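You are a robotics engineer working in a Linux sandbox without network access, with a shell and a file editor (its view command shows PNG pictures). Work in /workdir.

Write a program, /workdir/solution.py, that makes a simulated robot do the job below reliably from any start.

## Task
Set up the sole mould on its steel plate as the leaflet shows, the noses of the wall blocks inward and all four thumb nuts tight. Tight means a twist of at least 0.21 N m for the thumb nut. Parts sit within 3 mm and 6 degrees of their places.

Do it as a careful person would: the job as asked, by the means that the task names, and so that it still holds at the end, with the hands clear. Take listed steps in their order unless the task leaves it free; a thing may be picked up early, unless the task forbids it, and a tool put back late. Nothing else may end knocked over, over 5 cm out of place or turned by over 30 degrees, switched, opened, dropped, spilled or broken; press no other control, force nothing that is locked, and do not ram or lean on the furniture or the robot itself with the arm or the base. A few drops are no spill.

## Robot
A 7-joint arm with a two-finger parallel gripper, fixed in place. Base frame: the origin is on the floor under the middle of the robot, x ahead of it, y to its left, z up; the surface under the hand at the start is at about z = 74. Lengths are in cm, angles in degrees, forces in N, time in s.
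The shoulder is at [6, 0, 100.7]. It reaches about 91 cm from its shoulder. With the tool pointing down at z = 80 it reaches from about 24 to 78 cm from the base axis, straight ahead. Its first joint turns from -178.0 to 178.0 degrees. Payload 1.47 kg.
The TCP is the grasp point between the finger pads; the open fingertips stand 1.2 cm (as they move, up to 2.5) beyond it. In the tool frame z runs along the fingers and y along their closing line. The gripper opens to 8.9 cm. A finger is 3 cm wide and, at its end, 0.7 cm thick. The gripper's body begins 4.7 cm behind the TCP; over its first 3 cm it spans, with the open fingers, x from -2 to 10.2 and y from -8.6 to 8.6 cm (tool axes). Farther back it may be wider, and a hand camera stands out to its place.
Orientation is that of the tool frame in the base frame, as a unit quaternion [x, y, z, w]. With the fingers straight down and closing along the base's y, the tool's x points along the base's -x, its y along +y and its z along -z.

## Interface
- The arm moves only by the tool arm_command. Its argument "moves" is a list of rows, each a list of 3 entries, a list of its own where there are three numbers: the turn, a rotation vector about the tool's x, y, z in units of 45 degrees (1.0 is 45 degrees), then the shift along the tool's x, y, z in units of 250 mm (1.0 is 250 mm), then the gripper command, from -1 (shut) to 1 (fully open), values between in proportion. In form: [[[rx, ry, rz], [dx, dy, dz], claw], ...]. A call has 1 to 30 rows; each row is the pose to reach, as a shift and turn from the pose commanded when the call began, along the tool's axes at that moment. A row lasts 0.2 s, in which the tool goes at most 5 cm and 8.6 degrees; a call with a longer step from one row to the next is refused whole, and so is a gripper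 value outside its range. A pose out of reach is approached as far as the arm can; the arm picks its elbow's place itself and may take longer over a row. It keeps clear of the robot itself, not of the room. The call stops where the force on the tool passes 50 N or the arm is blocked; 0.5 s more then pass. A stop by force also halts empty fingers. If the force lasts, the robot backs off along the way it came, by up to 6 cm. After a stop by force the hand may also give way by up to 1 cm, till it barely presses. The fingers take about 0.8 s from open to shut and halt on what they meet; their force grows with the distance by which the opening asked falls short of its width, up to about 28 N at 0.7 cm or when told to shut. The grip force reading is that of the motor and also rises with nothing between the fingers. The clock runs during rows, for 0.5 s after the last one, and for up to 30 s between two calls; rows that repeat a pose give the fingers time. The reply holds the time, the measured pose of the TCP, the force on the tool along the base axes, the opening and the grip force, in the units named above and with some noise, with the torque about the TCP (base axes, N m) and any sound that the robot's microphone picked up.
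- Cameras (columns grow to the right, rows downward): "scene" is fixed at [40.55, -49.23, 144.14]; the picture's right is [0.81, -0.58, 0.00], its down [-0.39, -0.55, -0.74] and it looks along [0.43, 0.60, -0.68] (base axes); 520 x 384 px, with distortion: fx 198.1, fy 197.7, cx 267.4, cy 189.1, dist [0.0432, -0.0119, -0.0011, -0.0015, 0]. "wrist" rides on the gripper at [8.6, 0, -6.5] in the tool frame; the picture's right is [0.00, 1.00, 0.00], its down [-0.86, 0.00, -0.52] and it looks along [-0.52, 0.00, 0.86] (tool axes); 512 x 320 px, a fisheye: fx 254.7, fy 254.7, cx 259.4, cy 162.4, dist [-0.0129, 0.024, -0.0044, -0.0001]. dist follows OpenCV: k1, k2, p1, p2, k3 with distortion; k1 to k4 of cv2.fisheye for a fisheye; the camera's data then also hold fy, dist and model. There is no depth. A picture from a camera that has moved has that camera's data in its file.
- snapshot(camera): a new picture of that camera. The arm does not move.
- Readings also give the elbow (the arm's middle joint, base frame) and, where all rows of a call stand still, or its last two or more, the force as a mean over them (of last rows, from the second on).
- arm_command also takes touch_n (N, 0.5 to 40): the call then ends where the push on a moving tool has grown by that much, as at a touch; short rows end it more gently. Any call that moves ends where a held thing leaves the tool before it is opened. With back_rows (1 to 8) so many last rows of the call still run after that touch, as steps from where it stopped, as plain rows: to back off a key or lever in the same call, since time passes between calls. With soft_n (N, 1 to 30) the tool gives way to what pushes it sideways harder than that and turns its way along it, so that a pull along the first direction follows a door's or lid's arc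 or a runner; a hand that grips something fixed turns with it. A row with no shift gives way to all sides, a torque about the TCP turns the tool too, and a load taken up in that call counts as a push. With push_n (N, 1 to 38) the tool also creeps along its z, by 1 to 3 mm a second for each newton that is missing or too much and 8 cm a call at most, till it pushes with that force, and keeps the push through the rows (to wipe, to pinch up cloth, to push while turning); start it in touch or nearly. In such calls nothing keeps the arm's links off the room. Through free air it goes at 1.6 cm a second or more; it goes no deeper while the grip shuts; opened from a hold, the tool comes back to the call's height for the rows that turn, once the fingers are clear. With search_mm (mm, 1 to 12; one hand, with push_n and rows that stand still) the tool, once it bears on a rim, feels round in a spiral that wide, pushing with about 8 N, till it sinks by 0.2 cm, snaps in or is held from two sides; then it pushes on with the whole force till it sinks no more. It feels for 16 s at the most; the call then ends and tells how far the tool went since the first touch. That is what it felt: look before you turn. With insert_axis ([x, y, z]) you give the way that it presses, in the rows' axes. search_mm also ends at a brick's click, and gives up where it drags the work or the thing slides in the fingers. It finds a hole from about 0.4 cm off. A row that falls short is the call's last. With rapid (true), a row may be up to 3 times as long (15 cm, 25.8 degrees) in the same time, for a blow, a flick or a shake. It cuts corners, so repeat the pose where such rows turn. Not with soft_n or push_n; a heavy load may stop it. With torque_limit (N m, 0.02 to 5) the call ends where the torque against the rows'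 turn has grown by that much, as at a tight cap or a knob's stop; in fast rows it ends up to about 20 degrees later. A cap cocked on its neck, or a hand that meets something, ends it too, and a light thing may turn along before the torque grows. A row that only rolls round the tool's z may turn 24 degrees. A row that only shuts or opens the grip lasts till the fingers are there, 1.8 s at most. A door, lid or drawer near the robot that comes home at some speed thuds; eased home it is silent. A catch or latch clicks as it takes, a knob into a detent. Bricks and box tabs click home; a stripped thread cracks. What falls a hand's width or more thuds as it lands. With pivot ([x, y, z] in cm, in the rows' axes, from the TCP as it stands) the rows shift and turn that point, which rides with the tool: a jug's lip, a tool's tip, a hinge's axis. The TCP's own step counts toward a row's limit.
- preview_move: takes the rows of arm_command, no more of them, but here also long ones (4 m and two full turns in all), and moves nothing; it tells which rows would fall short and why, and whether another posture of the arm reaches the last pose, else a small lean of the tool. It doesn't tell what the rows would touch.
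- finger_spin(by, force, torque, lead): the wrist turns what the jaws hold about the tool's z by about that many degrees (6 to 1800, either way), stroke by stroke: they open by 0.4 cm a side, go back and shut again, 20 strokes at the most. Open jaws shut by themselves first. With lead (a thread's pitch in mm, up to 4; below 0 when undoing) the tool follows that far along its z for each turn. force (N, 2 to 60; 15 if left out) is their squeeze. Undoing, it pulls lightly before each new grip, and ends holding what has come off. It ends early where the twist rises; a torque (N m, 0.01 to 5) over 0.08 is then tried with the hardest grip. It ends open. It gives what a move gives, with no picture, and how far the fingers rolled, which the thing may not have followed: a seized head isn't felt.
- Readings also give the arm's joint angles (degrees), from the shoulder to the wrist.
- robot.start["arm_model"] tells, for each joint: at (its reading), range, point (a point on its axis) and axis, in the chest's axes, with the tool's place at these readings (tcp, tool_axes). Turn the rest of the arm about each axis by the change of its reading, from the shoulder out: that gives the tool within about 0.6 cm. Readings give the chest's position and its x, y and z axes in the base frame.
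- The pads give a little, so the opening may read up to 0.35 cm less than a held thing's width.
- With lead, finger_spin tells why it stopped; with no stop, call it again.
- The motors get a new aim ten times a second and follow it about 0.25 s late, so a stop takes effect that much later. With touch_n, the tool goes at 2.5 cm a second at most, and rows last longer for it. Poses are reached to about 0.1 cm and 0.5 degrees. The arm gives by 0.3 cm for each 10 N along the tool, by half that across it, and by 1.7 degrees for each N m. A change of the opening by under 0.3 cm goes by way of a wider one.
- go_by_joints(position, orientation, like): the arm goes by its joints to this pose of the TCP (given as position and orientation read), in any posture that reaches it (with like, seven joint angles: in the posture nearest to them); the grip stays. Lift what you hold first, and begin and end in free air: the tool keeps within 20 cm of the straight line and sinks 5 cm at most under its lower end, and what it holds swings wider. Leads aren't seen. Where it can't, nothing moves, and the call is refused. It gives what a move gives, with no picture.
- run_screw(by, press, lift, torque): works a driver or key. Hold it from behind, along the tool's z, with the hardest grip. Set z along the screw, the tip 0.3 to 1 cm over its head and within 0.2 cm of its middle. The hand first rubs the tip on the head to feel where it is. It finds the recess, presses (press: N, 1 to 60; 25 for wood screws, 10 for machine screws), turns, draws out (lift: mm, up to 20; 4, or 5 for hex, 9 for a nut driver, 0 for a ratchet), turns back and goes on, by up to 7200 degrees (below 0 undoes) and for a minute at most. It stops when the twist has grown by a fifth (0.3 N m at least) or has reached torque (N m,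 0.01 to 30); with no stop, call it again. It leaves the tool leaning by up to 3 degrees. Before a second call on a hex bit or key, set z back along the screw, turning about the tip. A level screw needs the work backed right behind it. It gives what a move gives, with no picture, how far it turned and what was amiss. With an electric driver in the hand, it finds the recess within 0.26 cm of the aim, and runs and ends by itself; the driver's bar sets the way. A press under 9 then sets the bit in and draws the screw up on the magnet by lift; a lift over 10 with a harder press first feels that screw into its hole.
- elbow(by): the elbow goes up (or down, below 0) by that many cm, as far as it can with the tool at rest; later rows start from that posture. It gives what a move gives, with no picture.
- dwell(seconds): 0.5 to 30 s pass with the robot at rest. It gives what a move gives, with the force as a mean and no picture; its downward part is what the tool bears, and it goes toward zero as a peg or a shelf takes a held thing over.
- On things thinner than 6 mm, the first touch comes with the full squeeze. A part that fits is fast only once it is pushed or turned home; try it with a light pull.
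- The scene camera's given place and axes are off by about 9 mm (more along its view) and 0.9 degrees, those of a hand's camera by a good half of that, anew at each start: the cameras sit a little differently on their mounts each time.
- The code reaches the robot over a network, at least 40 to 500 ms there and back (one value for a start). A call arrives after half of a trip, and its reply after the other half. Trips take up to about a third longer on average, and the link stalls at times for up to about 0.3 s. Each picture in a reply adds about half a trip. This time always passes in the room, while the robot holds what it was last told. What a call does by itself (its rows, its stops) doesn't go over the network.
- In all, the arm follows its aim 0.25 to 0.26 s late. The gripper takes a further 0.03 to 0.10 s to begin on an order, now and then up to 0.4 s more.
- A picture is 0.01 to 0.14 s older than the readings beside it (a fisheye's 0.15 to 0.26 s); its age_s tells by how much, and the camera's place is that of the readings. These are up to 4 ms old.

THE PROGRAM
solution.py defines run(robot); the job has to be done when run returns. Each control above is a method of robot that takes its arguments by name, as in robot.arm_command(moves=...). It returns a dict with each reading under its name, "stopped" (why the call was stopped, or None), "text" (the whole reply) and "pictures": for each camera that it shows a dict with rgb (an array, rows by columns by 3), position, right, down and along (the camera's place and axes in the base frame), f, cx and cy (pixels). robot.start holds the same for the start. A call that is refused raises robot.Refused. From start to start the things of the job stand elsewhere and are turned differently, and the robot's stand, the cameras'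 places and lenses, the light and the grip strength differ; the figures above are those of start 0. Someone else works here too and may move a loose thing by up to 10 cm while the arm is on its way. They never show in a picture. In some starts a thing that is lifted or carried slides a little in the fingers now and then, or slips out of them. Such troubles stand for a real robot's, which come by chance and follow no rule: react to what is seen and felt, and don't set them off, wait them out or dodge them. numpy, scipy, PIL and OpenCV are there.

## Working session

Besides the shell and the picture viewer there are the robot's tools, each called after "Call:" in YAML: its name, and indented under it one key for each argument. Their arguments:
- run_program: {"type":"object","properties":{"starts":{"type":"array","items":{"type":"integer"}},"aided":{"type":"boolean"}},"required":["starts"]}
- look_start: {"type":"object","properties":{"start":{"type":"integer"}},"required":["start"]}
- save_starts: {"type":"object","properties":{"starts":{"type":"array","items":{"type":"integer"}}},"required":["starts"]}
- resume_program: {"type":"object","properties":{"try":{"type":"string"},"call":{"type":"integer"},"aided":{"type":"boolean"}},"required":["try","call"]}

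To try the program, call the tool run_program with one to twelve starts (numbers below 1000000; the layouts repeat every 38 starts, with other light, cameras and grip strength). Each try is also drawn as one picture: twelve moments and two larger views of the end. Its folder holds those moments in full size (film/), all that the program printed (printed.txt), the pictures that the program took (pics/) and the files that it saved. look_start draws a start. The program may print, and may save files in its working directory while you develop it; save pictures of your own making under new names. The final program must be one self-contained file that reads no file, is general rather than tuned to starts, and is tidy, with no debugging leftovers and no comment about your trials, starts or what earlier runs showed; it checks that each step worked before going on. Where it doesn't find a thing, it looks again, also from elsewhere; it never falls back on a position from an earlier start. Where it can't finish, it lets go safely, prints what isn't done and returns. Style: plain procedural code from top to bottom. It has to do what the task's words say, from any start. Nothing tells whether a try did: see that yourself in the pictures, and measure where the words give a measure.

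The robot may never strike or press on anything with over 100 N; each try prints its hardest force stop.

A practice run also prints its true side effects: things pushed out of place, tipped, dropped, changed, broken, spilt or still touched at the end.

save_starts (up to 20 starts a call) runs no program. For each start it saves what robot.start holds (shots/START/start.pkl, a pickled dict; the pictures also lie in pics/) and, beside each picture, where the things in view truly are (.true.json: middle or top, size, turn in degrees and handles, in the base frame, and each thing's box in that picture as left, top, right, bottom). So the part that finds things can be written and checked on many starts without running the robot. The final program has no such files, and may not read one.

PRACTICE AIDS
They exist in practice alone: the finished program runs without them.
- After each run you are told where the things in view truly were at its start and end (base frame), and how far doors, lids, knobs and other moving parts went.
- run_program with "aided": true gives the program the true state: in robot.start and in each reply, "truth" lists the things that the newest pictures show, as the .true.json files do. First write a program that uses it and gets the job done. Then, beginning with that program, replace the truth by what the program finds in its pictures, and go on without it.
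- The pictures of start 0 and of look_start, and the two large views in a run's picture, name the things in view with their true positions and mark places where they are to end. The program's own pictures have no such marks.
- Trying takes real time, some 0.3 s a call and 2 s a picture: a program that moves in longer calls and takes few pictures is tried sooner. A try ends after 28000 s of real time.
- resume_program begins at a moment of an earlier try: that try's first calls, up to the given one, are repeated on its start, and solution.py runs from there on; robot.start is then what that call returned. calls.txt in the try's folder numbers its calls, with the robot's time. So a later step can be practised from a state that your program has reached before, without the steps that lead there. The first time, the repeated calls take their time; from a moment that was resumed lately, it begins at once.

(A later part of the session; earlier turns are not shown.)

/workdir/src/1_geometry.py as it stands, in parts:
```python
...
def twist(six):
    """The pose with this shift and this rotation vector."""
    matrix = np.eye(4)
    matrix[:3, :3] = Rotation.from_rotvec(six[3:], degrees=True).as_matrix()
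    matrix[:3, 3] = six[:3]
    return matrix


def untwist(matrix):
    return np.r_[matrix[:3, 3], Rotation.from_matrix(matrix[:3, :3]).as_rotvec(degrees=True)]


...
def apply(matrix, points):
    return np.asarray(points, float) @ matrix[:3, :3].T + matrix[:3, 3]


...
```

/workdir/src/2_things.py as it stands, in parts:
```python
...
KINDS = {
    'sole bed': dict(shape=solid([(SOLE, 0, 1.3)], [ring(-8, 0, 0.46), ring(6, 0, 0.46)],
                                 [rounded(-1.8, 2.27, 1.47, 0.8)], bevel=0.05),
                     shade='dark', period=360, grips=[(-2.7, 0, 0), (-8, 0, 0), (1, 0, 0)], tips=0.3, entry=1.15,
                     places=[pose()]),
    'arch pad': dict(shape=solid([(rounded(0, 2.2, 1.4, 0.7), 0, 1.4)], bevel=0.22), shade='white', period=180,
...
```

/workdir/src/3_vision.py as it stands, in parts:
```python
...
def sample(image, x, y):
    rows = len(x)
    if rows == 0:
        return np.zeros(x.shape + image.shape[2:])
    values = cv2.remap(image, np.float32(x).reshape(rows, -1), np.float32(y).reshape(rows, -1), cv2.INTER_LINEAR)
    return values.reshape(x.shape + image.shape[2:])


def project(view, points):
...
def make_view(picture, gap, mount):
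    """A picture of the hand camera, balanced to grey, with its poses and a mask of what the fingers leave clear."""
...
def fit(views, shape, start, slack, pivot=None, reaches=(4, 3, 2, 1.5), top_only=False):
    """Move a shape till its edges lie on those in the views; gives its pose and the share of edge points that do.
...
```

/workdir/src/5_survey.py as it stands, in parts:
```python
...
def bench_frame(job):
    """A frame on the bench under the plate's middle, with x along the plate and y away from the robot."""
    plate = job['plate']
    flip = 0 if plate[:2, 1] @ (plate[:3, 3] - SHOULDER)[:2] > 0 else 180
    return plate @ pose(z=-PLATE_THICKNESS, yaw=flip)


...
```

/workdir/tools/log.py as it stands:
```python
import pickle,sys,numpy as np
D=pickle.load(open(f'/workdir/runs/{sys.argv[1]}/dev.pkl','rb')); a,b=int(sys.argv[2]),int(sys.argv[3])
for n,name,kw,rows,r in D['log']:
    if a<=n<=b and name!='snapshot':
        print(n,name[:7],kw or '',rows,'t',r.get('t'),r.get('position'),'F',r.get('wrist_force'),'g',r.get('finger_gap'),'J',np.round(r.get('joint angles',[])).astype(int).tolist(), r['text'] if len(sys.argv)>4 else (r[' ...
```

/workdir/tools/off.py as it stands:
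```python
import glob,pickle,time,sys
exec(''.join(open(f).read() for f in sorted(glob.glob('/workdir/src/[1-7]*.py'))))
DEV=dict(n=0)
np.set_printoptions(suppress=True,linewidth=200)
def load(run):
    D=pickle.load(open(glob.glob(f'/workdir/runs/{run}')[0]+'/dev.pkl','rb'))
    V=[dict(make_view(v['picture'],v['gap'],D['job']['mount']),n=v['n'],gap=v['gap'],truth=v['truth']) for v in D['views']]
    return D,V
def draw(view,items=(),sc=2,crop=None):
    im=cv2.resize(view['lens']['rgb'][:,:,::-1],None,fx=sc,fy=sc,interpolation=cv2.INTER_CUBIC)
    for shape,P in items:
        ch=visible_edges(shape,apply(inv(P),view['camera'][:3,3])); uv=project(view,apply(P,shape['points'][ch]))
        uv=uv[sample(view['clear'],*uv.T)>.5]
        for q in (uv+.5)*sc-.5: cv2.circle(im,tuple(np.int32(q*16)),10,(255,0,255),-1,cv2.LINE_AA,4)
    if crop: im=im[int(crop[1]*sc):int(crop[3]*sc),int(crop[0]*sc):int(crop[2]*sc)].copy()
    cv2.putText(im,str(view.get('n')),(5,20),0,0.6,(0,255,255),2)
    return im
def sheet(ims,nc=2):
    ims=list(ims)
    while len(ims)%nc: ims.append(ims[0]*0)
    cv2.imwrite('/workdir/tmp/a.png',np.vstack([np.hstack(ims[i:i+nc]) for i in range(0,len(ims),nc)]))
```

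View /workdir/runs/015_start13/film.png

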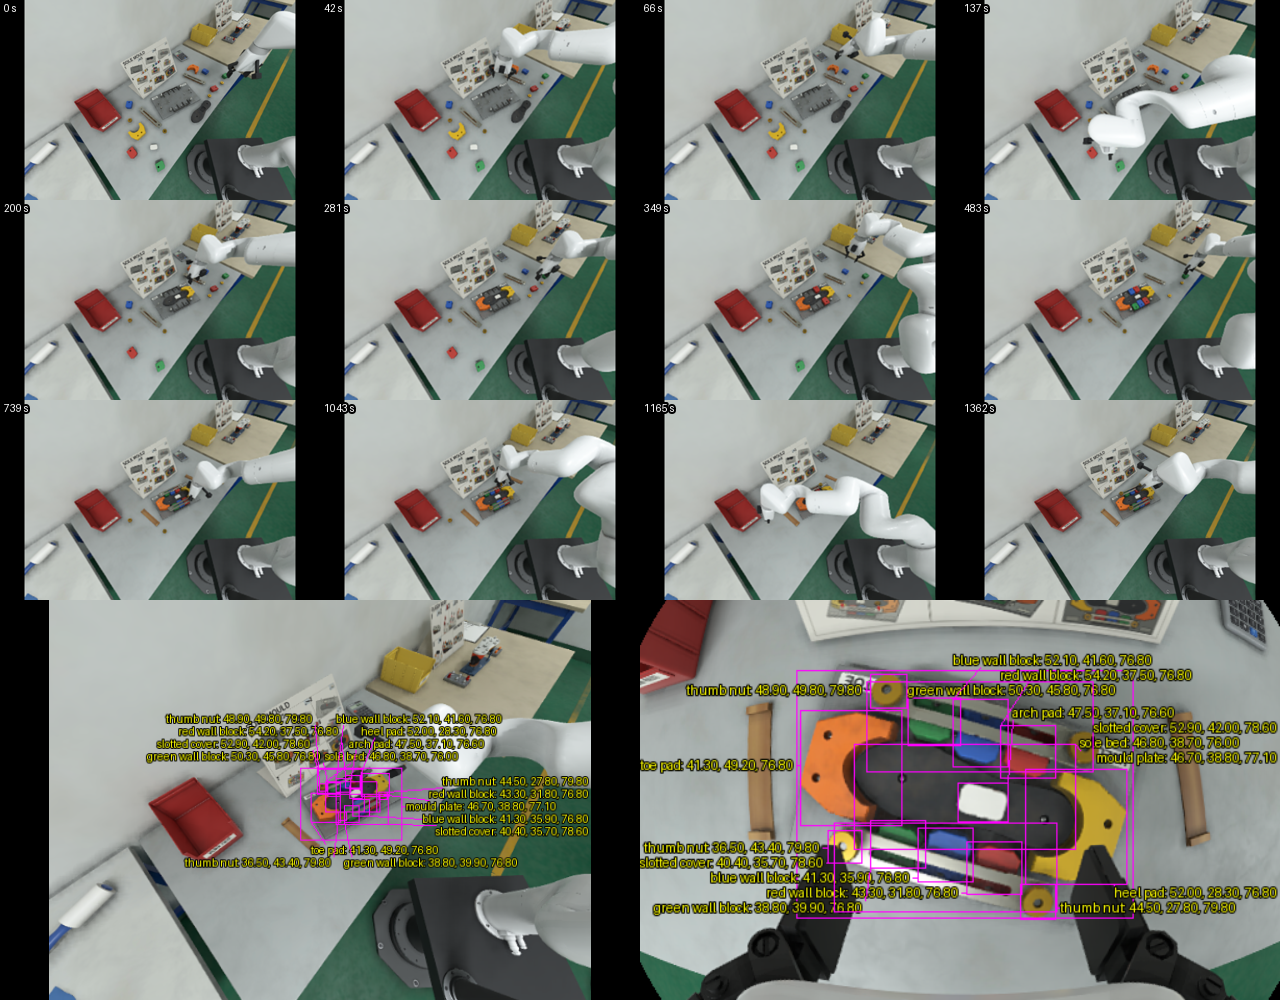

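```bash
cd /workdir && for s in 5 6 12 14 16; do echo "== $s"; grep -E 'SLIP|STOP|NO GRIP|FIND|ANYHOW|fetch|Error|GiveUp|out of reach|sound|heard|set down' runs/015_start$s/log.txt | sed 's/; the commanded pose is now the measured one//' | grep -v 'STOP.*left the tool' | cut -c1-170; done; ls -la --time-style=full-iso runs/015_start*/log.txt | awk '{print $7,$9}'; du -sh runs
```

```text
== 5
heel pad [29.3 72.4 74. ] r 76.0 tilt 0 ((0.9, 3.8, 32), 0, 6, 0, 0) 15.9 fetch 85
   set down [-0.11 -0.14  0.   -0.12  0.22  0.07] [40. 44. 77. -7.  1. -6.] 101
toe pad [84.1 27.2 74. ] r 82.7 tilt 0 ((-0.9, 3.8, -32), 0, 36, 0, 0) 19.0 fetch 126
   set down [ 0.05  0.02 -0.04 -0.37  0.06  0.27] [ 64.  11.  77.  97. -36.   4.] 144
   FIND blue wall block [([72.8, -8.3, 74.0], 0.81, 0.85)]
   SLIPPED [ -31.5   -1.     4.2    0.1   -0.1 -158.3] 250 stopped in row 10: the held thing left the tool
   FIND blue wall block []
   FIND blue wall block [([73.0, 3.6, 74.0], 0.39, 0.34)]
   FIND blue wall block [([73.0, 3.6, 74.0], 0.39, 0.32)]
   ANYHOW blue wall block [ 71.5   3.1  76.  -75.7  52.2 -56.3] tilt 87 [(0.64, 0.84), (0.62, 0.78), (0.6, 0.66), (0.61, 0.67), (0.63, 0.77), (0.55, 0.63), (0.57, 0.7), (
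blue wall block [71.5  3.1 76. ] r 65.6 tilt 87 ((0, 0, 90), 180, 78, 0, 0) 25.0 fetch 258
   set down [-0.04 -0.07  0.05 -0.03  0.07 -0.01] [ 64.  12.  77. -67.  45. -19.] 274
   set down [ 0.06  0.03  0.1  -0.31  0.01 -0.04] [ 58.   7.  79. -42.   1.  -1.] 320
   SLIPPED [ 0.3 -6.8  3.3 -0.2  0.2  2.2] 410 stopped in row 3: the held thing left the tool
   FIND slotted cover [([59.7, 47.6, 75.0], 0.59, 0.39), ([59.8, 51.4, 75.0], 0.53, 0.47), ([46.6, 38.5, 75.0], 0.52, 0.67), ([57.6, 54.4, 75.0], 0.5, 0.34), ([58.3, 49.5
   FIND slotted cover [([58.4, 49.1, 75.0], 0.63, 0.31), ([45.5, 40.1, 75.0], 0.54, 0.51), ([57.2, 55.1, 75.0], 0.47, 0.4), ([47.6, 37.0, 75.0], 0.47, 0.43), ([58.2, 49.7
   FIND slotted cover [([58.7, 48.8, 75.0], 0.53, 0.25), ([46.2, 39.0, 75.0], 0.53, 0.51), ([60.8, 45.3, 75.0], 0.46, 0.25), ([61.9, 49.3, 75.0], 0.42, 0.42), ([45.8, 38.
   ANYHOW slotted cover [ 58.9  48.6  78.2  -0.8  -1.9 124.7] tilt 2 [(0.7, 0.91), (0.7, 0.91), (0.7, 0.91), (0.7, 0.91), (0.68, 0.91), (-0.01, 0.15), (0.03, 0.15), (0.7,
slotted cover [58.9 48.6 78.2] r 71.8 tilt 2 ((0, 0, 0), 180, 0, 0, 0) 14.3 fetch 417
   NO GRIP True 0.01 3.16
   FIND slotted cover [([59.9, 47.3, 75.0], 0.61, 0.36), ([60.0, 51.0, 75.0], 0.54, 0.41), ([57.1, 55.0, 75.0], 0.51, 0.32), ([63.8, 45.2, 75.0], 0.5, 0.37), ([57.8, 50.1
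   FIND slotted cover [([58.3, 49.2, 75.0], 0.62, 0.27), ([45.6, 39.9, 75.0], 0.51, 0.54), ([57.2, 55.0, 75.0], 0.49, 0.37), ([61.6, 49.0, 75.0], 0.46, 0.29), ([58.0, 49.
   FIND slotted cover [([58.7, 48.8, 75.0], 0.53, 0.26), ([46.1, 39.0, 75.0], 0.51, 0.52), ([60.7, 45.3, 75.0], 0.45, 0.26), ([62.0, 49.2, 75.0], 0.42, 0.44), ([46.2, 38.
   ANYHOW slotted cover [ 58.9  48.5  78.1  -0.9  -2.7 124.5] tilt 2 [(0.69, 0.88), (0.69, 0.88), (0.69, 0.88), (0.69, 0.88), (0.68, 0.88), (-0.02, 0.15), (0.0, 0.15), (0
slotted cover [58.9 48.5 78.1] r 71.8 tilt 2 ((0, 0, 0), 180, 0, 0, 0) 14.3 fetch 432
   set down [ 0.13  0.08  0.14 -0.1  -0.18  0.28] [47. 35. 77. 75. -1.  0.] 448
   SLIPPED [ -23.8    6.     5.3    0.5   -0.1 -158.3] 537 stopped in row 7: the held thing left the tool
   FIND thumb nut [([49.6, 36.0, 74.0], 0.39, 0.42)]
   FIND thumb nut [([55.4, 7.2, 74.0], 0.91, 0.95), ([49.6, 35.9, 74.0], 0.43, 0.41)]
   set down [ 0.23 -0.11  0.02  0.05 -0.01 -0.05] [ 56.   8.  77. -13.   0.   1.] 561
== 6
toe pad [78.9 18.9 74. ] r 75.3 tilt 0 ((-0.9, 3.8, -32), 180, 6, 0, 0) 16.5 fetch 106
   set down [ 0.09 -0.09 -0.   -0.35 -0.2   0.32] [49. 19. 77. 73. -6. -2.] 122
red wall block [86.1  5.3 74. ] r 80.3 tilt 0 ((0, 0, 90), 180, 24, 1.2, 0) 20.1 fetch 166
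   set down [ 0.02  0.05  0.01  0.32 -0.15 -0.03] [ 66.   6.  77.  44. -17. -17.] 182
== 12
toe pad [88.1 18.  74. ] r 84.1 tilt 0 ((-0.9, -3.8, 32), 180, 30, 0, 0) 17.2 fetch 113
   SLIPPED [31.8 19.1  3.  -0.  -0.  33.3] 126 stopped in row 3: the held thing left the tool
   FIND toe pad [([86.6, 16.2, 74.0], 0.81, 0.8)]
toe pad [86.6 16.2 74. ] r 82.2 tilt 0 ((-0.9, -3.8, 32), 180, 30, 0, 0) 17.2 fetch 129
   set down [ 0.14  0.18  0.02 -0.   -0.5   0.04] [ 53. -11.  77. -73.  29.  -9.] 146
   SLIPPED [18.9 -7.2  6.4  0.5  0.1 30. ] 161 stopped in row 9: the held thing left the tool
   FIND toe pad [([58.4, 7.4, 74.0], 0.7, 0.25)]
   FIND toe pad [([58.4, 7.6, 74.0], 0.68, 0.25)]
   FIND toe pad [([58.2, 7.2, 74.0], 0.62, 0.31)]
   ANYHOW toe pad [ 58.5   7.5  75.6  -0.   -2.  -17.1] tilt 2 [(0.71, 0.79), (0.71, 0.79), (0.71, 0.79), (0.71, 0.79), (0.14, 0.23), (0.16, 0.26), (0.13, 0.27), (0.68, 0
toe pad [58.5  7.5 75.6] r 53.1 tilt 2 ((1.5, 0, 90), 180, 0, 0, 0) 13.1 fetch 168
   set down [-0.03 -0.03  0.12 -0.05  0.05 -0.1 ] [50. -7. 78. -8. -0.  0.] 183
red wall block [ 89.  -13.2  74. ] r 84.1 tilt 0 ((0.3, 0, 0), 0, 36, 0, 0) 14.7 fetch 226
   SLIPPED [ 34.9 -19.9   3.    0.2  -0.2 -75.5] 240 stopped in row 11: the held thing left the tool
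   FIND red wall block [([63.8, -11.8, 74.0], 0.84, 0.9)]
== 14
== 16
   set down [0.08 0.02 0.2  0.16 0.06 0.24] [53. 11. 78.  5.  1.  7.] 83
toe pad [ 62.7 -60.3  74.1] r 82.8 tilt 0 ((-3.4, -4, 0), 0, 42, 0, 0) 21.3 fetch 127
   set down [-0.22 -0.01  0.01 -0.03  0.11 -0.03] [ 44. -48.  78. 125. -34.  25.] 144
red wall block [ 45.6 -69.8  74.1] r 80.2 tilt 0 ((0.3, 0, 0), 180, 24, 0, 0) 14.0 fetch 192
   set down [ 0.06 -0.    0.02 -0.05  0.15 -0.11] [ 65. -61.  77. -36.  14. -19.] 211
   FIND thumb nut [([48.3, -26.5, 74.1], 0.49, 0.38)]
   FIND thumb nut [([48.3, -26.7, 74.1], 0.49, 0.34)]
   FIND thumb nut [([48.2, -26.6, 74.1], 0.49, 0.35)]
   ANYHOW thumb nut [ 48.5 -27.1  79.1   1.6  -0.2 -15.9] tilt 2 [(0.7, 0.95), (0.7, 0.96), (0.7, 0.94), (0.69, 0.96), (0.69, 0.95), (0.7, 0.95), (0.69, 0.95), (0.56, 0.6
   set down [-0.06  0.09 -0.05  0.16  0.15 -0.13] [42. 27. 77. 37.  0. -0.] 427
   set down [ 0.07  0.07 -0.05 -0.05  0.06  0.23] [42. 26. 77.  6.  0. -1.] 456
   set down [-0.02  0.12 -0.03  0.13  0.27 -0.02] [42. 26. 77. 37. -0. -0.] 499
   set down [-0.09 -0.03 -0.07 -0.4   0.31 -0.13] [42. 27. 77. 22.  0. -1.] 541
21:45:08.658061568 runs/015_start0/log.txt
21:45:38.270062588 runs/015_start1/log.txt
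21:53:08.958078121 runs/015_start12/log.txt
21:46:46.006064923 runs/015_start13/log.txt
21:50:07.318071861 runs/015_start14/log.txt
21:54:09.798080218 runs/015_start16/log.txt
21:47:55.318067312 runs/015_start2/log.txt
21:47:43.362066900 runs/015_start3/log.txt
21:43:25.014057996 runs/015_start4/log.txt
21:50:18.942072262 runs/015_start5/log.txt
21:54:13.602080349 runs/015_start6/log.txt
21:45:30.090062306 runs/015_start7/log.txt
1.3G	runs
```

```bash
cd /workdir && sed -n '/^thumb/,$p' runs/015_start16/log.txt | grep -v -E 'measure|at grasp|untwine|hover' | sed -E 's/mean force[^/]*\///; s/stopped in row.*//; s/the twist at the wrist rose to the torque asked for/TQ/' | cut -c1-150 | head -60; echo; sed -n '/^sole/,/^arch/p' runs/015_start7/log.txt | cut -c1-150 | head -14;  python3 tools/log.py 015_start7 46 52 | cut -c1-170
```

```text
thumb nut [ 55.8 -46.8  74.1] r 68.3 tilt 0 ((0, 0, 45), 180, 0, 0, 0) 0.0 direct 369
   held [-0.11  0.03  0.04  0.15  0.07  0.07] 0.91 380 2.82 2.69 TRUE [ 0.  -0.1  0. ] yaw 0 tilt 0
   hold [-0.02  0.  ] 0.96 [-0.14  0.12 -0.2 ] 0.96 px 0.4 384 2.82 TRUE [-0.1 -0.   0. ] yaw 0 tilt 1
   down [-0.03  0.03  1.16 -0.21  0.1  -0.  ] [-1.1, 0.5, -0.1] 388
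   spin [  0.04   0.08   0.44  -0.14   2.24 179.33] 390 4.21  fingers rolled: 1080.0 / strokes: 7
   spin [  0.01   0.1    0.3    0.85   1.39 179.23] 391 3.92  fingers rolled: 900.0 / strokes: 6
   spin [ -0.13  -0.08   0.31  -0.82   0.12 -12.63] 392 4.07  fingers rolled: 184.0 / strokes: 5 / stopped: TQ
   FIND thumb nut [([48.3, -26.5, 74.1], 0.49, 0.38)]
   FIND thumb nut [([48.3, -26.7, 74.1], 0.49, 0.34)]
   FIND thumb nut [([48.2, -26.6, 74.1], 0.49, 0.35)]
   ANYHOW thumb nut [ 48.5 -27.1  79.1   1.6  -0.2 -15.9] tilt 2 [(0.7, 0.95), (0.7, 0.96), (0.7, 0.94), (0.69, 0.96), (0.69, 0.95), (0.7, 0.95), (0.6
thumb nut [38.5 14.8 74.1] r 35.7 tilt 0 ((0, 0, 105), 180, 0, 0, 0) 0.0 direct 401
   held [ 0.04  0.   -0.05 -0.27  0.19 -0.28] 0.81 411 2.76 2.69 TRUE [ 0.  -0.1  0. ] yaw 0 tilt 0
   hold [-0.01 -0.  ] 0.85 [-0.09  0.04  1.09] 0.98 px 0.1 415 2.76 TRUE [-0.1 -0.1  0. ] yaw 0 tilt 0
   down [-0.02 -0.01  1.51  0.04  0.2  -0.47] [-0.9, 0.9, 0.5] 419
   search [ 0.1   0.21  1.21  0.5   0.3  -0.69] [2.2, -0.1, 5.1] 420 
   hold [-0.29 -0.  ] 0.69 [-0.06 -0.23  0.03] 0.94 px 4.3 422 2.6 TRUE [ 0.  -0.  -0.2] yaw 0 tilt 0
   hold [0. 0.] 1.0 [ 0.05 -0.05  0.5 ] 1.0 px 0.2 425 2.6 TRUE [ 0.1 -0.1  0. ] yaw 0 tilt 1
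   set down [-0.06  0.09 -0.05  0.16  0.15 -0.13] [42. 27. 77. 37.  0. -0.] 427
thumb nut [43.8 19.  74.1] r 42.3 tilt 0 ((0, 0, 135), 180, 0, 0, 0) 0.0 direct 429
   held [-0.02  0.01  0.01 -0.09 -0.13 -0.05] 0.83 439 2.75 2.69 TRUE [ 0.  -0.1  0. ] yaw 0 tilt 0
   hold [-0.02  0.  ] 0.98 [-0.05  0.    0.73] 0.98 px 0.3 443 2.75 TRUE [ 0.  -0.1  0. ] yaw 0 tilt 1
   down [ 0.06 -0.07  1.47 -0.19  0.3  -0.13] [-0.6, -0.5, 1.0] 447
   search [-0.06 -0.11  1.3   0.42  0.26 -0.75] [-1.9, -3.8, 7.5] 448 
   hold [-0.26  0.  ] 0.71 [-0.02 -0.19 -0.94] 0.92 px 3.6 450 2.58 TRUE [ 0.  -0.  -0.1] yaw 0 tilt 0
   hold [0. 0.] 0.82 [-0.01 -0.01  0.66] 0.94 px 0.1 454 2.58 TRUE [ 0.1 -0.   0. ] yaw 0 tilt 1
   set down [ 0.07  0.07 -0.05 -0.05  0.06  0.23] [42. 26. 77.  6.  0. -1.] 456
thumb nut [43.8 19.  74.1] r 42.3 tilt 0 ((0, 0, 135), 180, 0, 0, 0) 0.0 direct 458
   held [ 0.    0.02 -0.02  0.21  0.15 -0.28] 0.81 468 2.62 2.69 TRUE [ 0. -0.  0.] yaw 0 tilt 0
   hold [-0.01 -0.  ] 0.96 [-0.04 -0.01  1.01] 1.0 px 0.2 472 2.62 TRUE [ 0.  -0.1  0.1] yaw 0 tilt 0
   down [-0.05  0.    1.51  0.17  0.16  0.45] [0.4, -0.9, -0.9] 476
   search [-0.17 -0.02  1.5   0.37  0.31  0.31] [-0.7, 0.0, 7.5] 477 
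   hold [-0.01 -0.  ] 0.96 [ 0.01 -0.04  0.67] 0.96 px 0.1 479 2.54 TRUE [0.  0.  0.1] yaw 0 tilt 0
   down [ 0.02 -0.09  1.48  0.02 -0.16 -0.16] [0.1, 0.0, -0.1] 483
   search [-0.12 -0.02  1.5   0.02  0.1   1.18] [-0.7, 4.4, 8.3] 484 
   hold [-0.01  0.  ] 1.0 [ 0.04 -0.06  0.36] 1.0 px 0.2 486 2.54 TRUE [ 0.  -0.1  0.1] yaw 0 tilt 1
   down [ 0.11 -0.01  1.48 -0.02 -0.26 -0.06] [-1.3, 0.5, 1.0] 490
   search [ 0.1   0.14  1.48  0.12  0.31 -0.31] [2.7, -1.9, 6.5] 491 
   hold [-0.01  0.  ] 1.0 [-0.02 -0.02  0.97] 1.0 px 0.1 496 2.54 TRUE [ 0.  -0.1  0.1] yaw 0 tilt 0
   set down [-0.02  0.12 -0.03  0.13  0.27 -0.02] [42. 26. 77. 37. -0. -0.] 499
thumb nut [43.8 19.  74.1] r 42.3 tilt 0 ((0, 0, 0), 0, 0, 0, 0) 0.0 direct 501
   held [-0.07  0.01 -0.04 -0.15 -0.29 -0.03] 0.84 511 2.61 2.7 TRUE [ 0.1 -0.   0. ] yaw 0 tilt 1
   hold [-0.02  0.  ] 0.98 [-0.03 -0.    0.21] 0.98 px 0.3 515 2.61 TRUE [-0. -0.  0.] yaw 0 tilt 1
   down [-0.06  0.03  1.5  -0.11  0.1   0.06] [-1.2, -0.5, 0.9] 519
   search [-0.1   0.02  1.48 -0.12  0.47  0.21] [2.2, 1.3, 6.4] 520 
   hold [-0.  0.] 1.0 [ 0.06 -0.07  0.22] 1.0 px 0.1 522 2.56 TRUE [ 0.  -0.   0.1] yaw 0 tilt 0
   down [ 0.08  0.05  1.48 -0.08 -0.   -0.3 ] [-0.1, -0.3, 0.6] 526
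   search [ 0.04  0.15  1.47 -0.23  0.43  0.1 ] [3.0, 1.2, 5.4] 527 
   hold [-0.01  0.  ] 1.0 [ 0.03 -0.05  0.33] 1.0 px 0.2 529 2.56 TRUE [ 0.1 -0.1 -0. ] yaw 0 tilt 0
   down [ 0.05  0.07  1.47  0.22 -0.14  0.1 ] [-0.5, 0.7, 1.6] 533
   search [-0.02  0.01  1.46  0.1   0.18  0.42] [3.1, 1.5, 5.8] 534 
   hold [-0.01 -0.  ] 0.94 [ 0.03 -0.1   1.95] 0.88 px 0.1 539 2.56 TRUE [ 0. -0. -0.] yaw 0 tilt 0
   set down [-0.09 -0.03 -0.07 -0.4   0.31 -0.13] [42. 27. 77. 22.  0. -1.] 541
thumb nut [43.8 19.  74.1] r 42.3 tilt 0 ((0, 0, 15), 0, 0, 0, 0) 0.0 direct 543
   held [-0.02  0.01 -0.01 -0.25  0.07 -0.16] 0.81 555 2.75 2.69 TRUE [ 0.1 -0.  -0. ] yaw 0 tilt 1

sole bed [29.9 -6.4 74. ] r 24.8 tilt 0 ((-2.7, 0, 0), 0, 0, 0, 0) 0.2 direct 41
   untwine [-45. -44.  24. 162.  19.  60.  55.] [-21. -44.   0. 162.   0.  58.  71.] [-21. -41.   1. 163.   0.  58.  71.] 43
   measure [ 0.01  0.04 -0.02] 0.95 45 TRUE [-0. -0. -0.] yaw -0 tilt 0
   measure [ 0.04  0.07 -1.84] 0.04 47 TRUE [-3.7 -5.1 -0. ] yaw 2 tilt 0
  #49 out of reach, approached as far as the arm can: row 11 (row 11: joint 2, 4 at its end (1 is at the shoulder); short by 0.4 cm and 7.0 degrees)
  #50 out of reach, approached as far as the arm can: row 1
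   untwine [  30. -116.  -39.  181.  -57.   97.   54.] [ -16. -116.    0.  181.    0.   67.   12.] [  31. -116.  -39.  181.  -57.   97.   54.] 50
   FIND sole bed [([34.7, -10.4, 74.0], 0.82, 0.92)]
sole bed [ 34.7 -10.4  74. ] r 30.6 tilt 0 ((-2.7, 0, 0), 0, 0, 0, 0) 0.2 direct 51
   untwine [ 47. -62. -62. 149. -53.  79. 112.] [-25. -62.   0. 149.   0.  52.  68.] [  6. -30. -30. 153. -19.  55.  83.] 53
   measure [ 0.03  0.04 -0.01] 0.93 55 TRUE [-0.1  0.  -0. ] yaw 0 tilt 0
   measure [ 0.01 -0.01 -0.02] 0.88 57 TRUE [-0.1  0.  -0. ] yaw 0 tilt 0
   at grasp [ 0.14 -0.1   0.17  0.01  0.32 -0.13] None
   held [ 0.04  0.07  0.04  0.24 -0.09 -0.02] 0.82 65 5.56 5.21 TRUE [ 0.1 -0.1 -0.1] yaw 0 tilt 0
46 arm_com  5 t 116.1 [29.68, -9.33, 78.63] F [-1.0, 0.4, -0.5] g 6.99 J [-22, -20, 1, 172, 0, 28, 70] 
48 arm_com  5 t 118.4 [29.64, -9.31, 90.1] F [0.1, 0.2, -0.2] g 8.88 J [-22, -42, 1, 163, 0, 58, 70] 
49 arm_com  14 t 121.5 [26.84, -5.87, 91.7] F [-0.3, 0.1, -0.4] g 8.88 J [30, -116, -39, 181, -57, 97, 54] 
50 elbow {'by': 12} 0 t 122.8 [26.81, -5.9, 91.7] F [0.9, -0.1, -0.7] g 8.88 J [31, -116, -39, 181, -57, 97, 54] 
52 arm_com  12 t 131.2 [34.46, -13.1, 89.99] F [0.1, -0.6, -1.1] g 6.99 J [47, -62, -62, 149, -53, 79, 112] 
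```

```bash
cd /workdir && cat > tmp/t15.py <<'E'
import re,glob,sys
import numpy as np
rows=[]
for f in sorted(glob.glob(f'runs/{sys.argv[1]}_start*/log.txt')):
    L=open(f).read().split('\n'); name=None
    for i,l in enumerate(L):
        if l and not l.startswith(' ') and '[' in l and ' r ' in l: name=l.split(' [')[0]; mode=l.split()[-2]
        m=re.match(r'\s+hold \[(.*?)\] (\S+) \[(.*?)\] (\S+) px (\S+) (\d+) (\S+) ?(.*)',l)
        if m:
            a=np.fromstring(m[3],sep=' '); s1,s2,px=float(m[2]),float(m[4]),float(m[5])
            t=re.search(r'TRUE \[(.*?)\] yaw (\S+) tilt (\S+)',m[8]); tr=np.fromstring(t[1],sep=' ') if t else np.zeros(3)
            rows.append(px)
            if px>3 or np.abs(tr).max()>0.25: print(f[9:17].strip('/l'),name[:9],mode[:3],m[6],s1,s2,a,'px',px,'T',tr if t else None,t[3] if t else '', 'ALARM' if not(s2<s1+.2 or px<3) else '')
print(len(rows),np.percentile(rows,[50,80,90,95]))
E
python3 tmp/t15.py 015
```

```text
start1 slotted c dir 315 0.82 0.89 [-0.36  0.03  1.05] px 4.6 T [0.1 0.  0. ] 0 
start16 arch pad dir 77 0.54 0.74 [-0.28  0.26  6.37] px 3.5 T [-0.1  0.   0.1] 1 ALARM
start16 thumb nut dir 422 0.69 0.94 [-0.06 -0.23  0.03] px 4.3 T [ 0.  -0.  -0.2] 0 ALARM
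start16 thumb nut dir 450 0.71 0.92 [-0.02 -0.19 -0.94] px 3.6 T [ 0.  -0.  -0.1] 0 ALARM
start2 toe pad fet 148 0.18 0.45 [-0.65 -0.2   0.61] px 7.8 T [-0.4  0.1 -0.1] 3 ALARM
start5 green wal dir 314 0.53 0.85 [ 0.09  0.17 -0.55] px 3.8 T [ 0.1 -0.1  0.3] 0 ALARM
start5 green wal dir 318 0.4 0.91 [-0.01  0.33 -0.49] px 4.3 T [-0.  -0.1  0.4] 1 ALARM
start5 slotted c dir 405 0.69 0.87 [ 0.01  0.41 -0.67] px 6.0 T [ 0.1 -0.   0.4] 1 
start5 slotted c fet 446 0.71 0.95 [ 0.03 -0.24 -0.1 ] px 3.2 T [-0.  -0.  -0.1] 2 ALARM
start5 thumb nut dir 556 0.73 0.96 [-0.02  0.2   0.87] px 3.2 T None  ALARM
start5 thumb nut dir 559 0.96 0.96 [-0.03 -0.    0.96] px 0.2 T [-3.   5.6  3.6] 0 
start6 slotted c dir 323 0.88 0.9 [-0.27 -0.04  0.78] px 3.9 T [ 0.1 -0.1  0. ] 0 
227 [0.3  0.8  1.3  2.21]
```

```bash
cd /workdir && for s in 5 6 12 14 16; do echo "== $s"; tail -n 5 runs/015_start$s/printed.txt | cut -c1-300; ls -la --time-style=full-iso runs/015_start$s | awk '{print $5,$7,$9}' | paste -sd' '; ls runs/015_start$s/pics | wc -l; tail -n 3 runs/015_start$s/log.txt | cut -c1-200; done; df -h /workdir | tail -1
```

```text
== 5
   4096 20:57:37.149963292 . 4096 20:57:36.277963262 .. 36864 21:50:18.945917073 .link 25522 21:50:18.942072262 log.txt 12288 21:46:43.988884229 pics 0 20:57:35.750086737 printed.txt 69059 20:57:34.500962872 solution.py
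292
   down [-0.05  0.02  1.03  0.11 -0.03  0.1 ] [-1.4, -1.0, 0.3] 580
   search [-0.08  0.02  0.73 -0.34 -1.09 -0.37] [0.4, -0.8, 0.6] 581 stopped in row 3: it sank and bears again, or is held from two sides; the commanded pose is now the measured one
   spin [   0.02    0.07    0.41    0.38   -0.97 -160.7 ] 582 3.93 mean force: [-0.46, -0.27, 0.15] / fingers rolled: 1060.0 / strokes: 7
== 6
real 3475 s, cpu 180 s, 431 calls
   4096 21:54:16.002080432 . 4096 20:57:36.277963262 .. 20480 21:54:16.246080440 .link 55284554 21:54:16.058080434 dev.pkl 19119 21:54:13.602080349 log.txt 12288 21:54:15.922350624 pics 34 21:54:16.058080434 printed.txt 69059 20:56:18.437425156 solution.py
218
   placed [ 0.02 -0.03 -0.03  1.74 -0.16 -0.  ] 1.0 [ 0.02 -0.04 -0.  ] 0.96 427 
   placed [0.   0.   0.03 1.92 0.3  0.  ] 0.95 [ 0.   -0.04 -0.  ] 0.93 427 
   untwine [ 23.   1.  22. 131.  -0.  18.  -0.] [ 44.   1.   0. 131.   0.  18.  -0.] [ 23.   1.  22. 131.  -0.  18.  -0.] 430
== 12
   4096 20:56:23.157960742 . 4096 20:57:36.277963262 .. 32768 21:53:08.961801307 .link 21352 21:53:08.958078121 log.txt 12288 21:44:37.979360297 pics 0 20:56:21.957960701 printed.txt 69059 20:56:20.817781652 solution.py
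242
   down [ 0.   -0.07  0.77  0.04  0.02 -0.06] [0.6, -0.2, 0.3] 488
   spin [   0.07    0.04    0.43   -1.02   -0.66 -170.91] 489 4.09 mean force: [0.09, -0.03, -0.14] / fingers rolled: 1070.0 / strokes: 7
   spin [   0.06    0.05    0.15   -0.91    0.25 -171.17] 490 3.96 mean force: [0.09, 0.14, 0.02] / fingers rolled: 900.0 / strokes: 6
== 14
real 3164 s, cpu 154 s, 410 calls
   4096 21:50:12.434072037 . 4096 20:57:36.277963262 .. 20480 21:50:12.806072050 .link 51087410 21:50:12.554072041 dev.pkl 17988 21:50:07.318071861 log.txt 12288 21:50:12.341452994 pics 34 21:50:12.554072041 printed.txt 69059 20:57:25.815016431 solution.py
202
   spin [ 0.08 -0.12 -0.3   0.15  0.26 27.83] 404 3.92 mean force: [-0.02, -0.04, 0.02] / fingers rolled: 227.0 / strokes: 4 / stopped: the twist at the wrist rose to the torque asked for
   placed [ 0.02 -0.01  0.04  0.19  0.45 -0.  ] 0.98 [ 0.03 -0.04  0.  ] 0.98 407 
   placed [ 0.01 -0.02  0.03  0.28  0.63  0.  ] 0.95 [ 0.03 -0.04  0.  ] 0.93 407 
== 16
   4096 20:56:23.837960766 . 4096 20:57:36.277963262 .. 36864 21:54:34.809384797 .link 20696 21:54:09.798080218 log.txt 12288 21:54:09.704799394 pics 0 20:56:22.479882141 printed.txt 69059 20:56:21.229146182 solution.py
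258
   measure [ 0.06 -0.   -0.  ] 0.94 549 TRUE [-0.  -0.1 -0.1] yaw 0 tilt 0
   at grasp [-0.1   0.03 -0.07  0.07  0.25  0.05] None
   held [-0.02  0.01 -0.01 -0.25  0.07 -0.16] 0.81 555 2.75 2.69 TRUE [ 0.1 -0.  -0. ] yaw 0 tilt 1
/dev/vda        252G  2.6G   79G   4% /
```

```bash
cd /workdir && cat > tmp/t16.py <<'E'
exec(open('/workdir/tools/off.py').read())
import re
R=[]
for s in (0,1,2,3,4,6,7,13,14):
    D=pickle.load(open(f'runs/015_start{s}/dev.pkl','rb')); names={}
    for l in open(f'runs/015_start{s}/log.txt'):
        if not l.startswith(' ') and ' r ' in l: name=l.split(' [')[0]
        m=re.match(r'\s+hold .* px \S+ (\d+)',l)
        if m: names[int(m[1])]=name
    for v in D['views']:
        if v['n'] in names:
            name=names[v['n']]; shape=KINDS[name]['shape']; view=make_view(v['picture'],v['gap'],D['job']['mount']); T=view['tool']; held=v['held']
            _,s0=fit([view],shape,T@held,[.02,.02,0,0,0,.5],T,(2,1.5))
            fits=[fit([view],shape,T@twist([0,0,z,0,p,0])@held,[0.02,0.02,0.3,0.3,3,0.5],T,(5,3,2,1.5)) for z,p in [(0,0),(.4,0),(.8,0),(0,10),(0,-10)]]
            b=max(range(5),key=lambda i:fits[i][1]+0.1*(i==0)); d=untwist(inv(T)@fits[b][0]@inv(held))
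            R.append((name,s0,fits[b][1],b,d[0],d[2],d[4]))
            if abs(d[2])>.1 or abs(d[4])>2.5 or fits[b][1]<.45: print(s,v['n'],name,round(s0,2),round(fits[b][1],2),b,d[[0,2,4]].round(2))
for name in KINDS:
    A=np.array([r[1:] for r in R if r[0]==name]); print(name,len(A),'s0',np.percentile(A[:,0],[0,50]).round(2),'s',np.percentile(A[:,1],[0,50]).round(2),'z',A[:,4].mean().round(2),A[:,4].std().round(2),'pitch',A[:,5].mean().round(1),A[:,5].std().round(1))
E
time python3 tmp/t16.py; cat > tmp/t17.py <<'E'
import re,glob,sys
import numpy as np
np.set_printoptions(suppress=True,linewidth=200)
R={}
for f in sorted(glob.glob(f'runs/{sys.argv[1]}_start*/log.txt')):
    k=0
    for l in open(f):
        if not l.startswith(' ') and ' r ' in l: name=l.split(' [')[0]; k=0
        m=re.match(r'\s+placed \[(.*?)\] (\S+) \[(.*?)\] (\S+)',l)
        if m:
            R.setdefault((name[-5:],k),[]).append([*np.fromstring(m[1],sep=' '),float(m[2]),*np.fromstring(m[3],sep=' '),float(m[4])]); k+=1
for key,A in R.items():
    A=np.array(A); print(key,len(A),'maxabs',np.abs(A[:,:6]).max(0).round(2),'sup',np.percentile(A[:,6],[0,10,50]).round(2),'| flat',np.abs(A[:,7:10]).max(0).round(2),np.percentile(A[:,10],[0,10,50]).round(2))
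E
python3 tmp/t17.py 015
```

```text
0 79 arch pad 0.7 0.6 0 [-0.   -0.18  0.8 ]
0 103 heel pad 0.62 0.81 0 [-0.01 -0.12  0.64]
0 290 slotted cover 0.75 0.83 0 [ 0.   -0.12  0.71]
0 310 thumb nut 0.84 0.96 3 [-0.   -0.12  2.96]
1 105 heel pad 0.49 0.56 0 [ 0.01 -0.17  0.89]
1 296 slotted cover 0.74 0.83 0 [-0.    0.11 -0.81]
2 87 arch pad 0.55 0.66 3 [-0.   -0.48  9.2 ]
2 148 toe pad 0.09 0.49 4 [ 0.    0.23 -9.8 ]
2 169 toe pad 0.41 0.52 0 [ 0.02 -0.13  0.51]
2 211 red wall block 0.78 0.96 3 [-0.   -0.14  4.89]
2 362 slotted cover 0.77 0.86 0 [-0.01  0.16 -0.9 ]
3 106 heel pad 0.56 0.72 0 [ 0.01 -0.13  0.17]
3 132 toe pad 0.6 0.8 0 [-0.01 -0.13  0.53]
4 80 arch pad 0.53 0.74 0 [-0.   -0.12  0.22]
6 99 heel pad 0.58 0.77 0 [ 0.02 -0.15  0.25]
6 281 green wall block 0.85 0.71 0 [ 0.   -0.11  1.75]
7 91 arch pad 0.74 0.65 0 [-0.   -0.15  0.34]
7 117 heel pad 0.58 0.76 0 [ 0.01 -0.1   0.16]
7 319 slotted cover 0.87 0.9 0 [ 0.01  0.11 -0.82]
13 144 toe pad 0.5 0.69 0 [-0.   -0.16  0.73]
13 337 slotted cover 0.85 0.89 0 [ 0.    0.12 -0.94]
14 283 slotted cover 0.82 0.87 0 [ 0.01  0.12 -0.81]
sole bed 9 s0 [0.74 0.79] s [0.73 0.82] z -0.03 0.02 pitch 0.2 0.2
arch pad 10 s0 [0.41 0.65] s [0.6  0.65] z -0.07 0.16 pitch 0.0 3.2
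heel pad 9 s0 [0.49 0.58] s [0.56 0.76] z -0.11 0.03 pitch 0.3 0.5
toe pad 13 s0 [0.09 0.6 ] s [0.49 0.73] z -0.06 0.09 pitch -0.8 2.6
red wall block 20 s0 [0.65 0.82] s [0.68 0.86] z -0.03 0.03 pitch 0.4 1.1
blue wall block 19 s0 [0.68 0.8 ] s [0.65 0.85] z -0.01 0.02 pitch 0.3 0.5
green wall block 18 s0 [0.7  0.86] s [0.71 0.87] z -0.03 0.02 pitch 0.0 0.5
slotted cover 18 s0 [0.6  0.83] s [0.73 0.86] z 0.03 0.08 pitch -0.2 0.6
thumb nut 38 s0 [0.78 0.87] s [0.78 0.93] z -0.03 0.03 pitch 0.6 0.9
('e bed', 0) 12 maxabs [0.08 0.11 0.15 2.07 0.7  0.43] sup [0.81 0.81 0.87] | flat [0.07 0.1  0.55] [0.76 0.86 0.88]
('e bed', 1) 12 maxabs [0.12 0.11 0.15 2.07 0.72 0.44] sup [0.8  0.81 0.86] | flat [0.06 0.11 0.57] [0.77 0.83 0.87]
('h pad', 0) 12 maxabs [0.14 0.17 0.17 0.62 1.58 0.54] sup [0.91 0.96 1.  ] | flat [0.12 0.18 0.39] [0.57 0.86 0.94]
('h pad', 1) 12 maxabs [0.14 0.17 0.14 0.86 1.69 0.67] sup [0.67 0.7  0.79] | flat [0.13 0.17 0.49] [0.51 0.68 0.81]
('l pad', 0) 12 maxabs [0.11 0.12 0.17 1.14 1.32 1.67] sup [0.79 0.79 0.83] | flat [0.09 0.11 1.08] [0.72 0.73 0.76]
('l pad', 1) 12 maxabs [0.09 0.11 0.15 0.53 0.6  1.28] sup [0.64 0.78 0.83] | flat [0.08 0.09 1.04] [0.57 0.59 0.72]
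('e pad', 0) 12 maxabs [0.1  0.13 0.14 1.02 1.23 0.86] sup [0.74 0.77 0.79] | flat [0.06 0.14 1.1 ] [0.74 0.74 0.76]
('e pad', 1) 12 maxabs [0.1  0.1  0.2  0.51 1.03 0.9 ] sup [0.68 0.73 0.84] | flat [0.07 0.13 0.94] [0.62 0.62 0.68]
('block', 0) 72 maxabs [0.16 0.19 0.11 1.98 1.31 1.49] sup [0.84 0.9  0.95] | flat [0.18 0.08 0.96] [0.8  0.86 0.95]
('block', 1) 72 maxabs [0.13 0.2  0.1  2.5  1.76 1.37] sup [0.72 0.76 0.84] | flat [0.18 0.08 1.06] [0.69 0.74 0.82]
('cover', 0) 24 maxabs [0.11 0.12 0.12 3.87 1.08 0.47] sup [0.79 0.88 0.93] | flat [0.1  0.1  0.46] [0.77 0.87 0.92]
('cover', 1) 24 maxabs [0.11 0.12 0.12 3.87 1.08 0.47] sup [0.79 0.88 0.92] | flat [0.1  0.1  0.46] [0.77 0.87 0.91]
('b nut', 0) 41 maxabs [0.06 0.05 0.09 1.9  1.32 0.  ] sup [0.84 0.88 0.96] | flat [0.07 0.07 0.  ] [0.8  0.88 0.94]
('b nut', 1) 41 maxabs [0.06 0.05 0.08 2.12 1.61 0.  ] sup [0.83 0.87 0.93] | flat [0.07 0.05 0.  ] [0.81 0.84 0.93]
real	0m35.923s
user	0m34.795s
sys	0m0.785s
```

```bash
cd /workdir && cat > tmp/t18.py <<'E'
exec(open('/workdir/tools/off.py').read())
ims=[]
for s in (0,1,2,3,4,6,7,13,14):
    D=pickle.load(open(f'runs/015_start{s}/dev.pkl','rb')); job=D['job']; fr=bench_frame(job)
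    V=[make_view(v['picture'],v['gap'],job['mount']) for v in D['views'][:18]]
    L=apply(inv(fr),job['tall']); L=L[(np.abs(L[:,0])<24)&(L[:,2]>14)]
    p=np.linalg.lstsq(np.c_[np.ones(len(L)),L[:,0],L[:,2]],L[:,1],rcond=None)[0]
    x,z=np.meshgrid(np.arange(-24,24,.1)+np.mean([L[:,0].min(),L[:,0].max()]),np.arange(27,0,-.087))
    P=apply(fr,np.stack([x,p[0]+p[1]*x+p[2]*z,z],-1))
    best=max(V,key=lambda v:(sample(v['clear'],*np.moveaxis(project(v,P),-1,0))).mean()/norm(v['camera'][:3,3]-P.mean((0,1)))**.5)
    uv=project(best,P); im=np.uint8(np.clip(sample(best['image'],uv[...,0],uv[...,1])*1.2,0,255))[:,:,::-1].copy(); ims.append(im[:310,:480])
sheet(ims,3)
E
python3 tmp/t18.py
```

```text
(no output)
```

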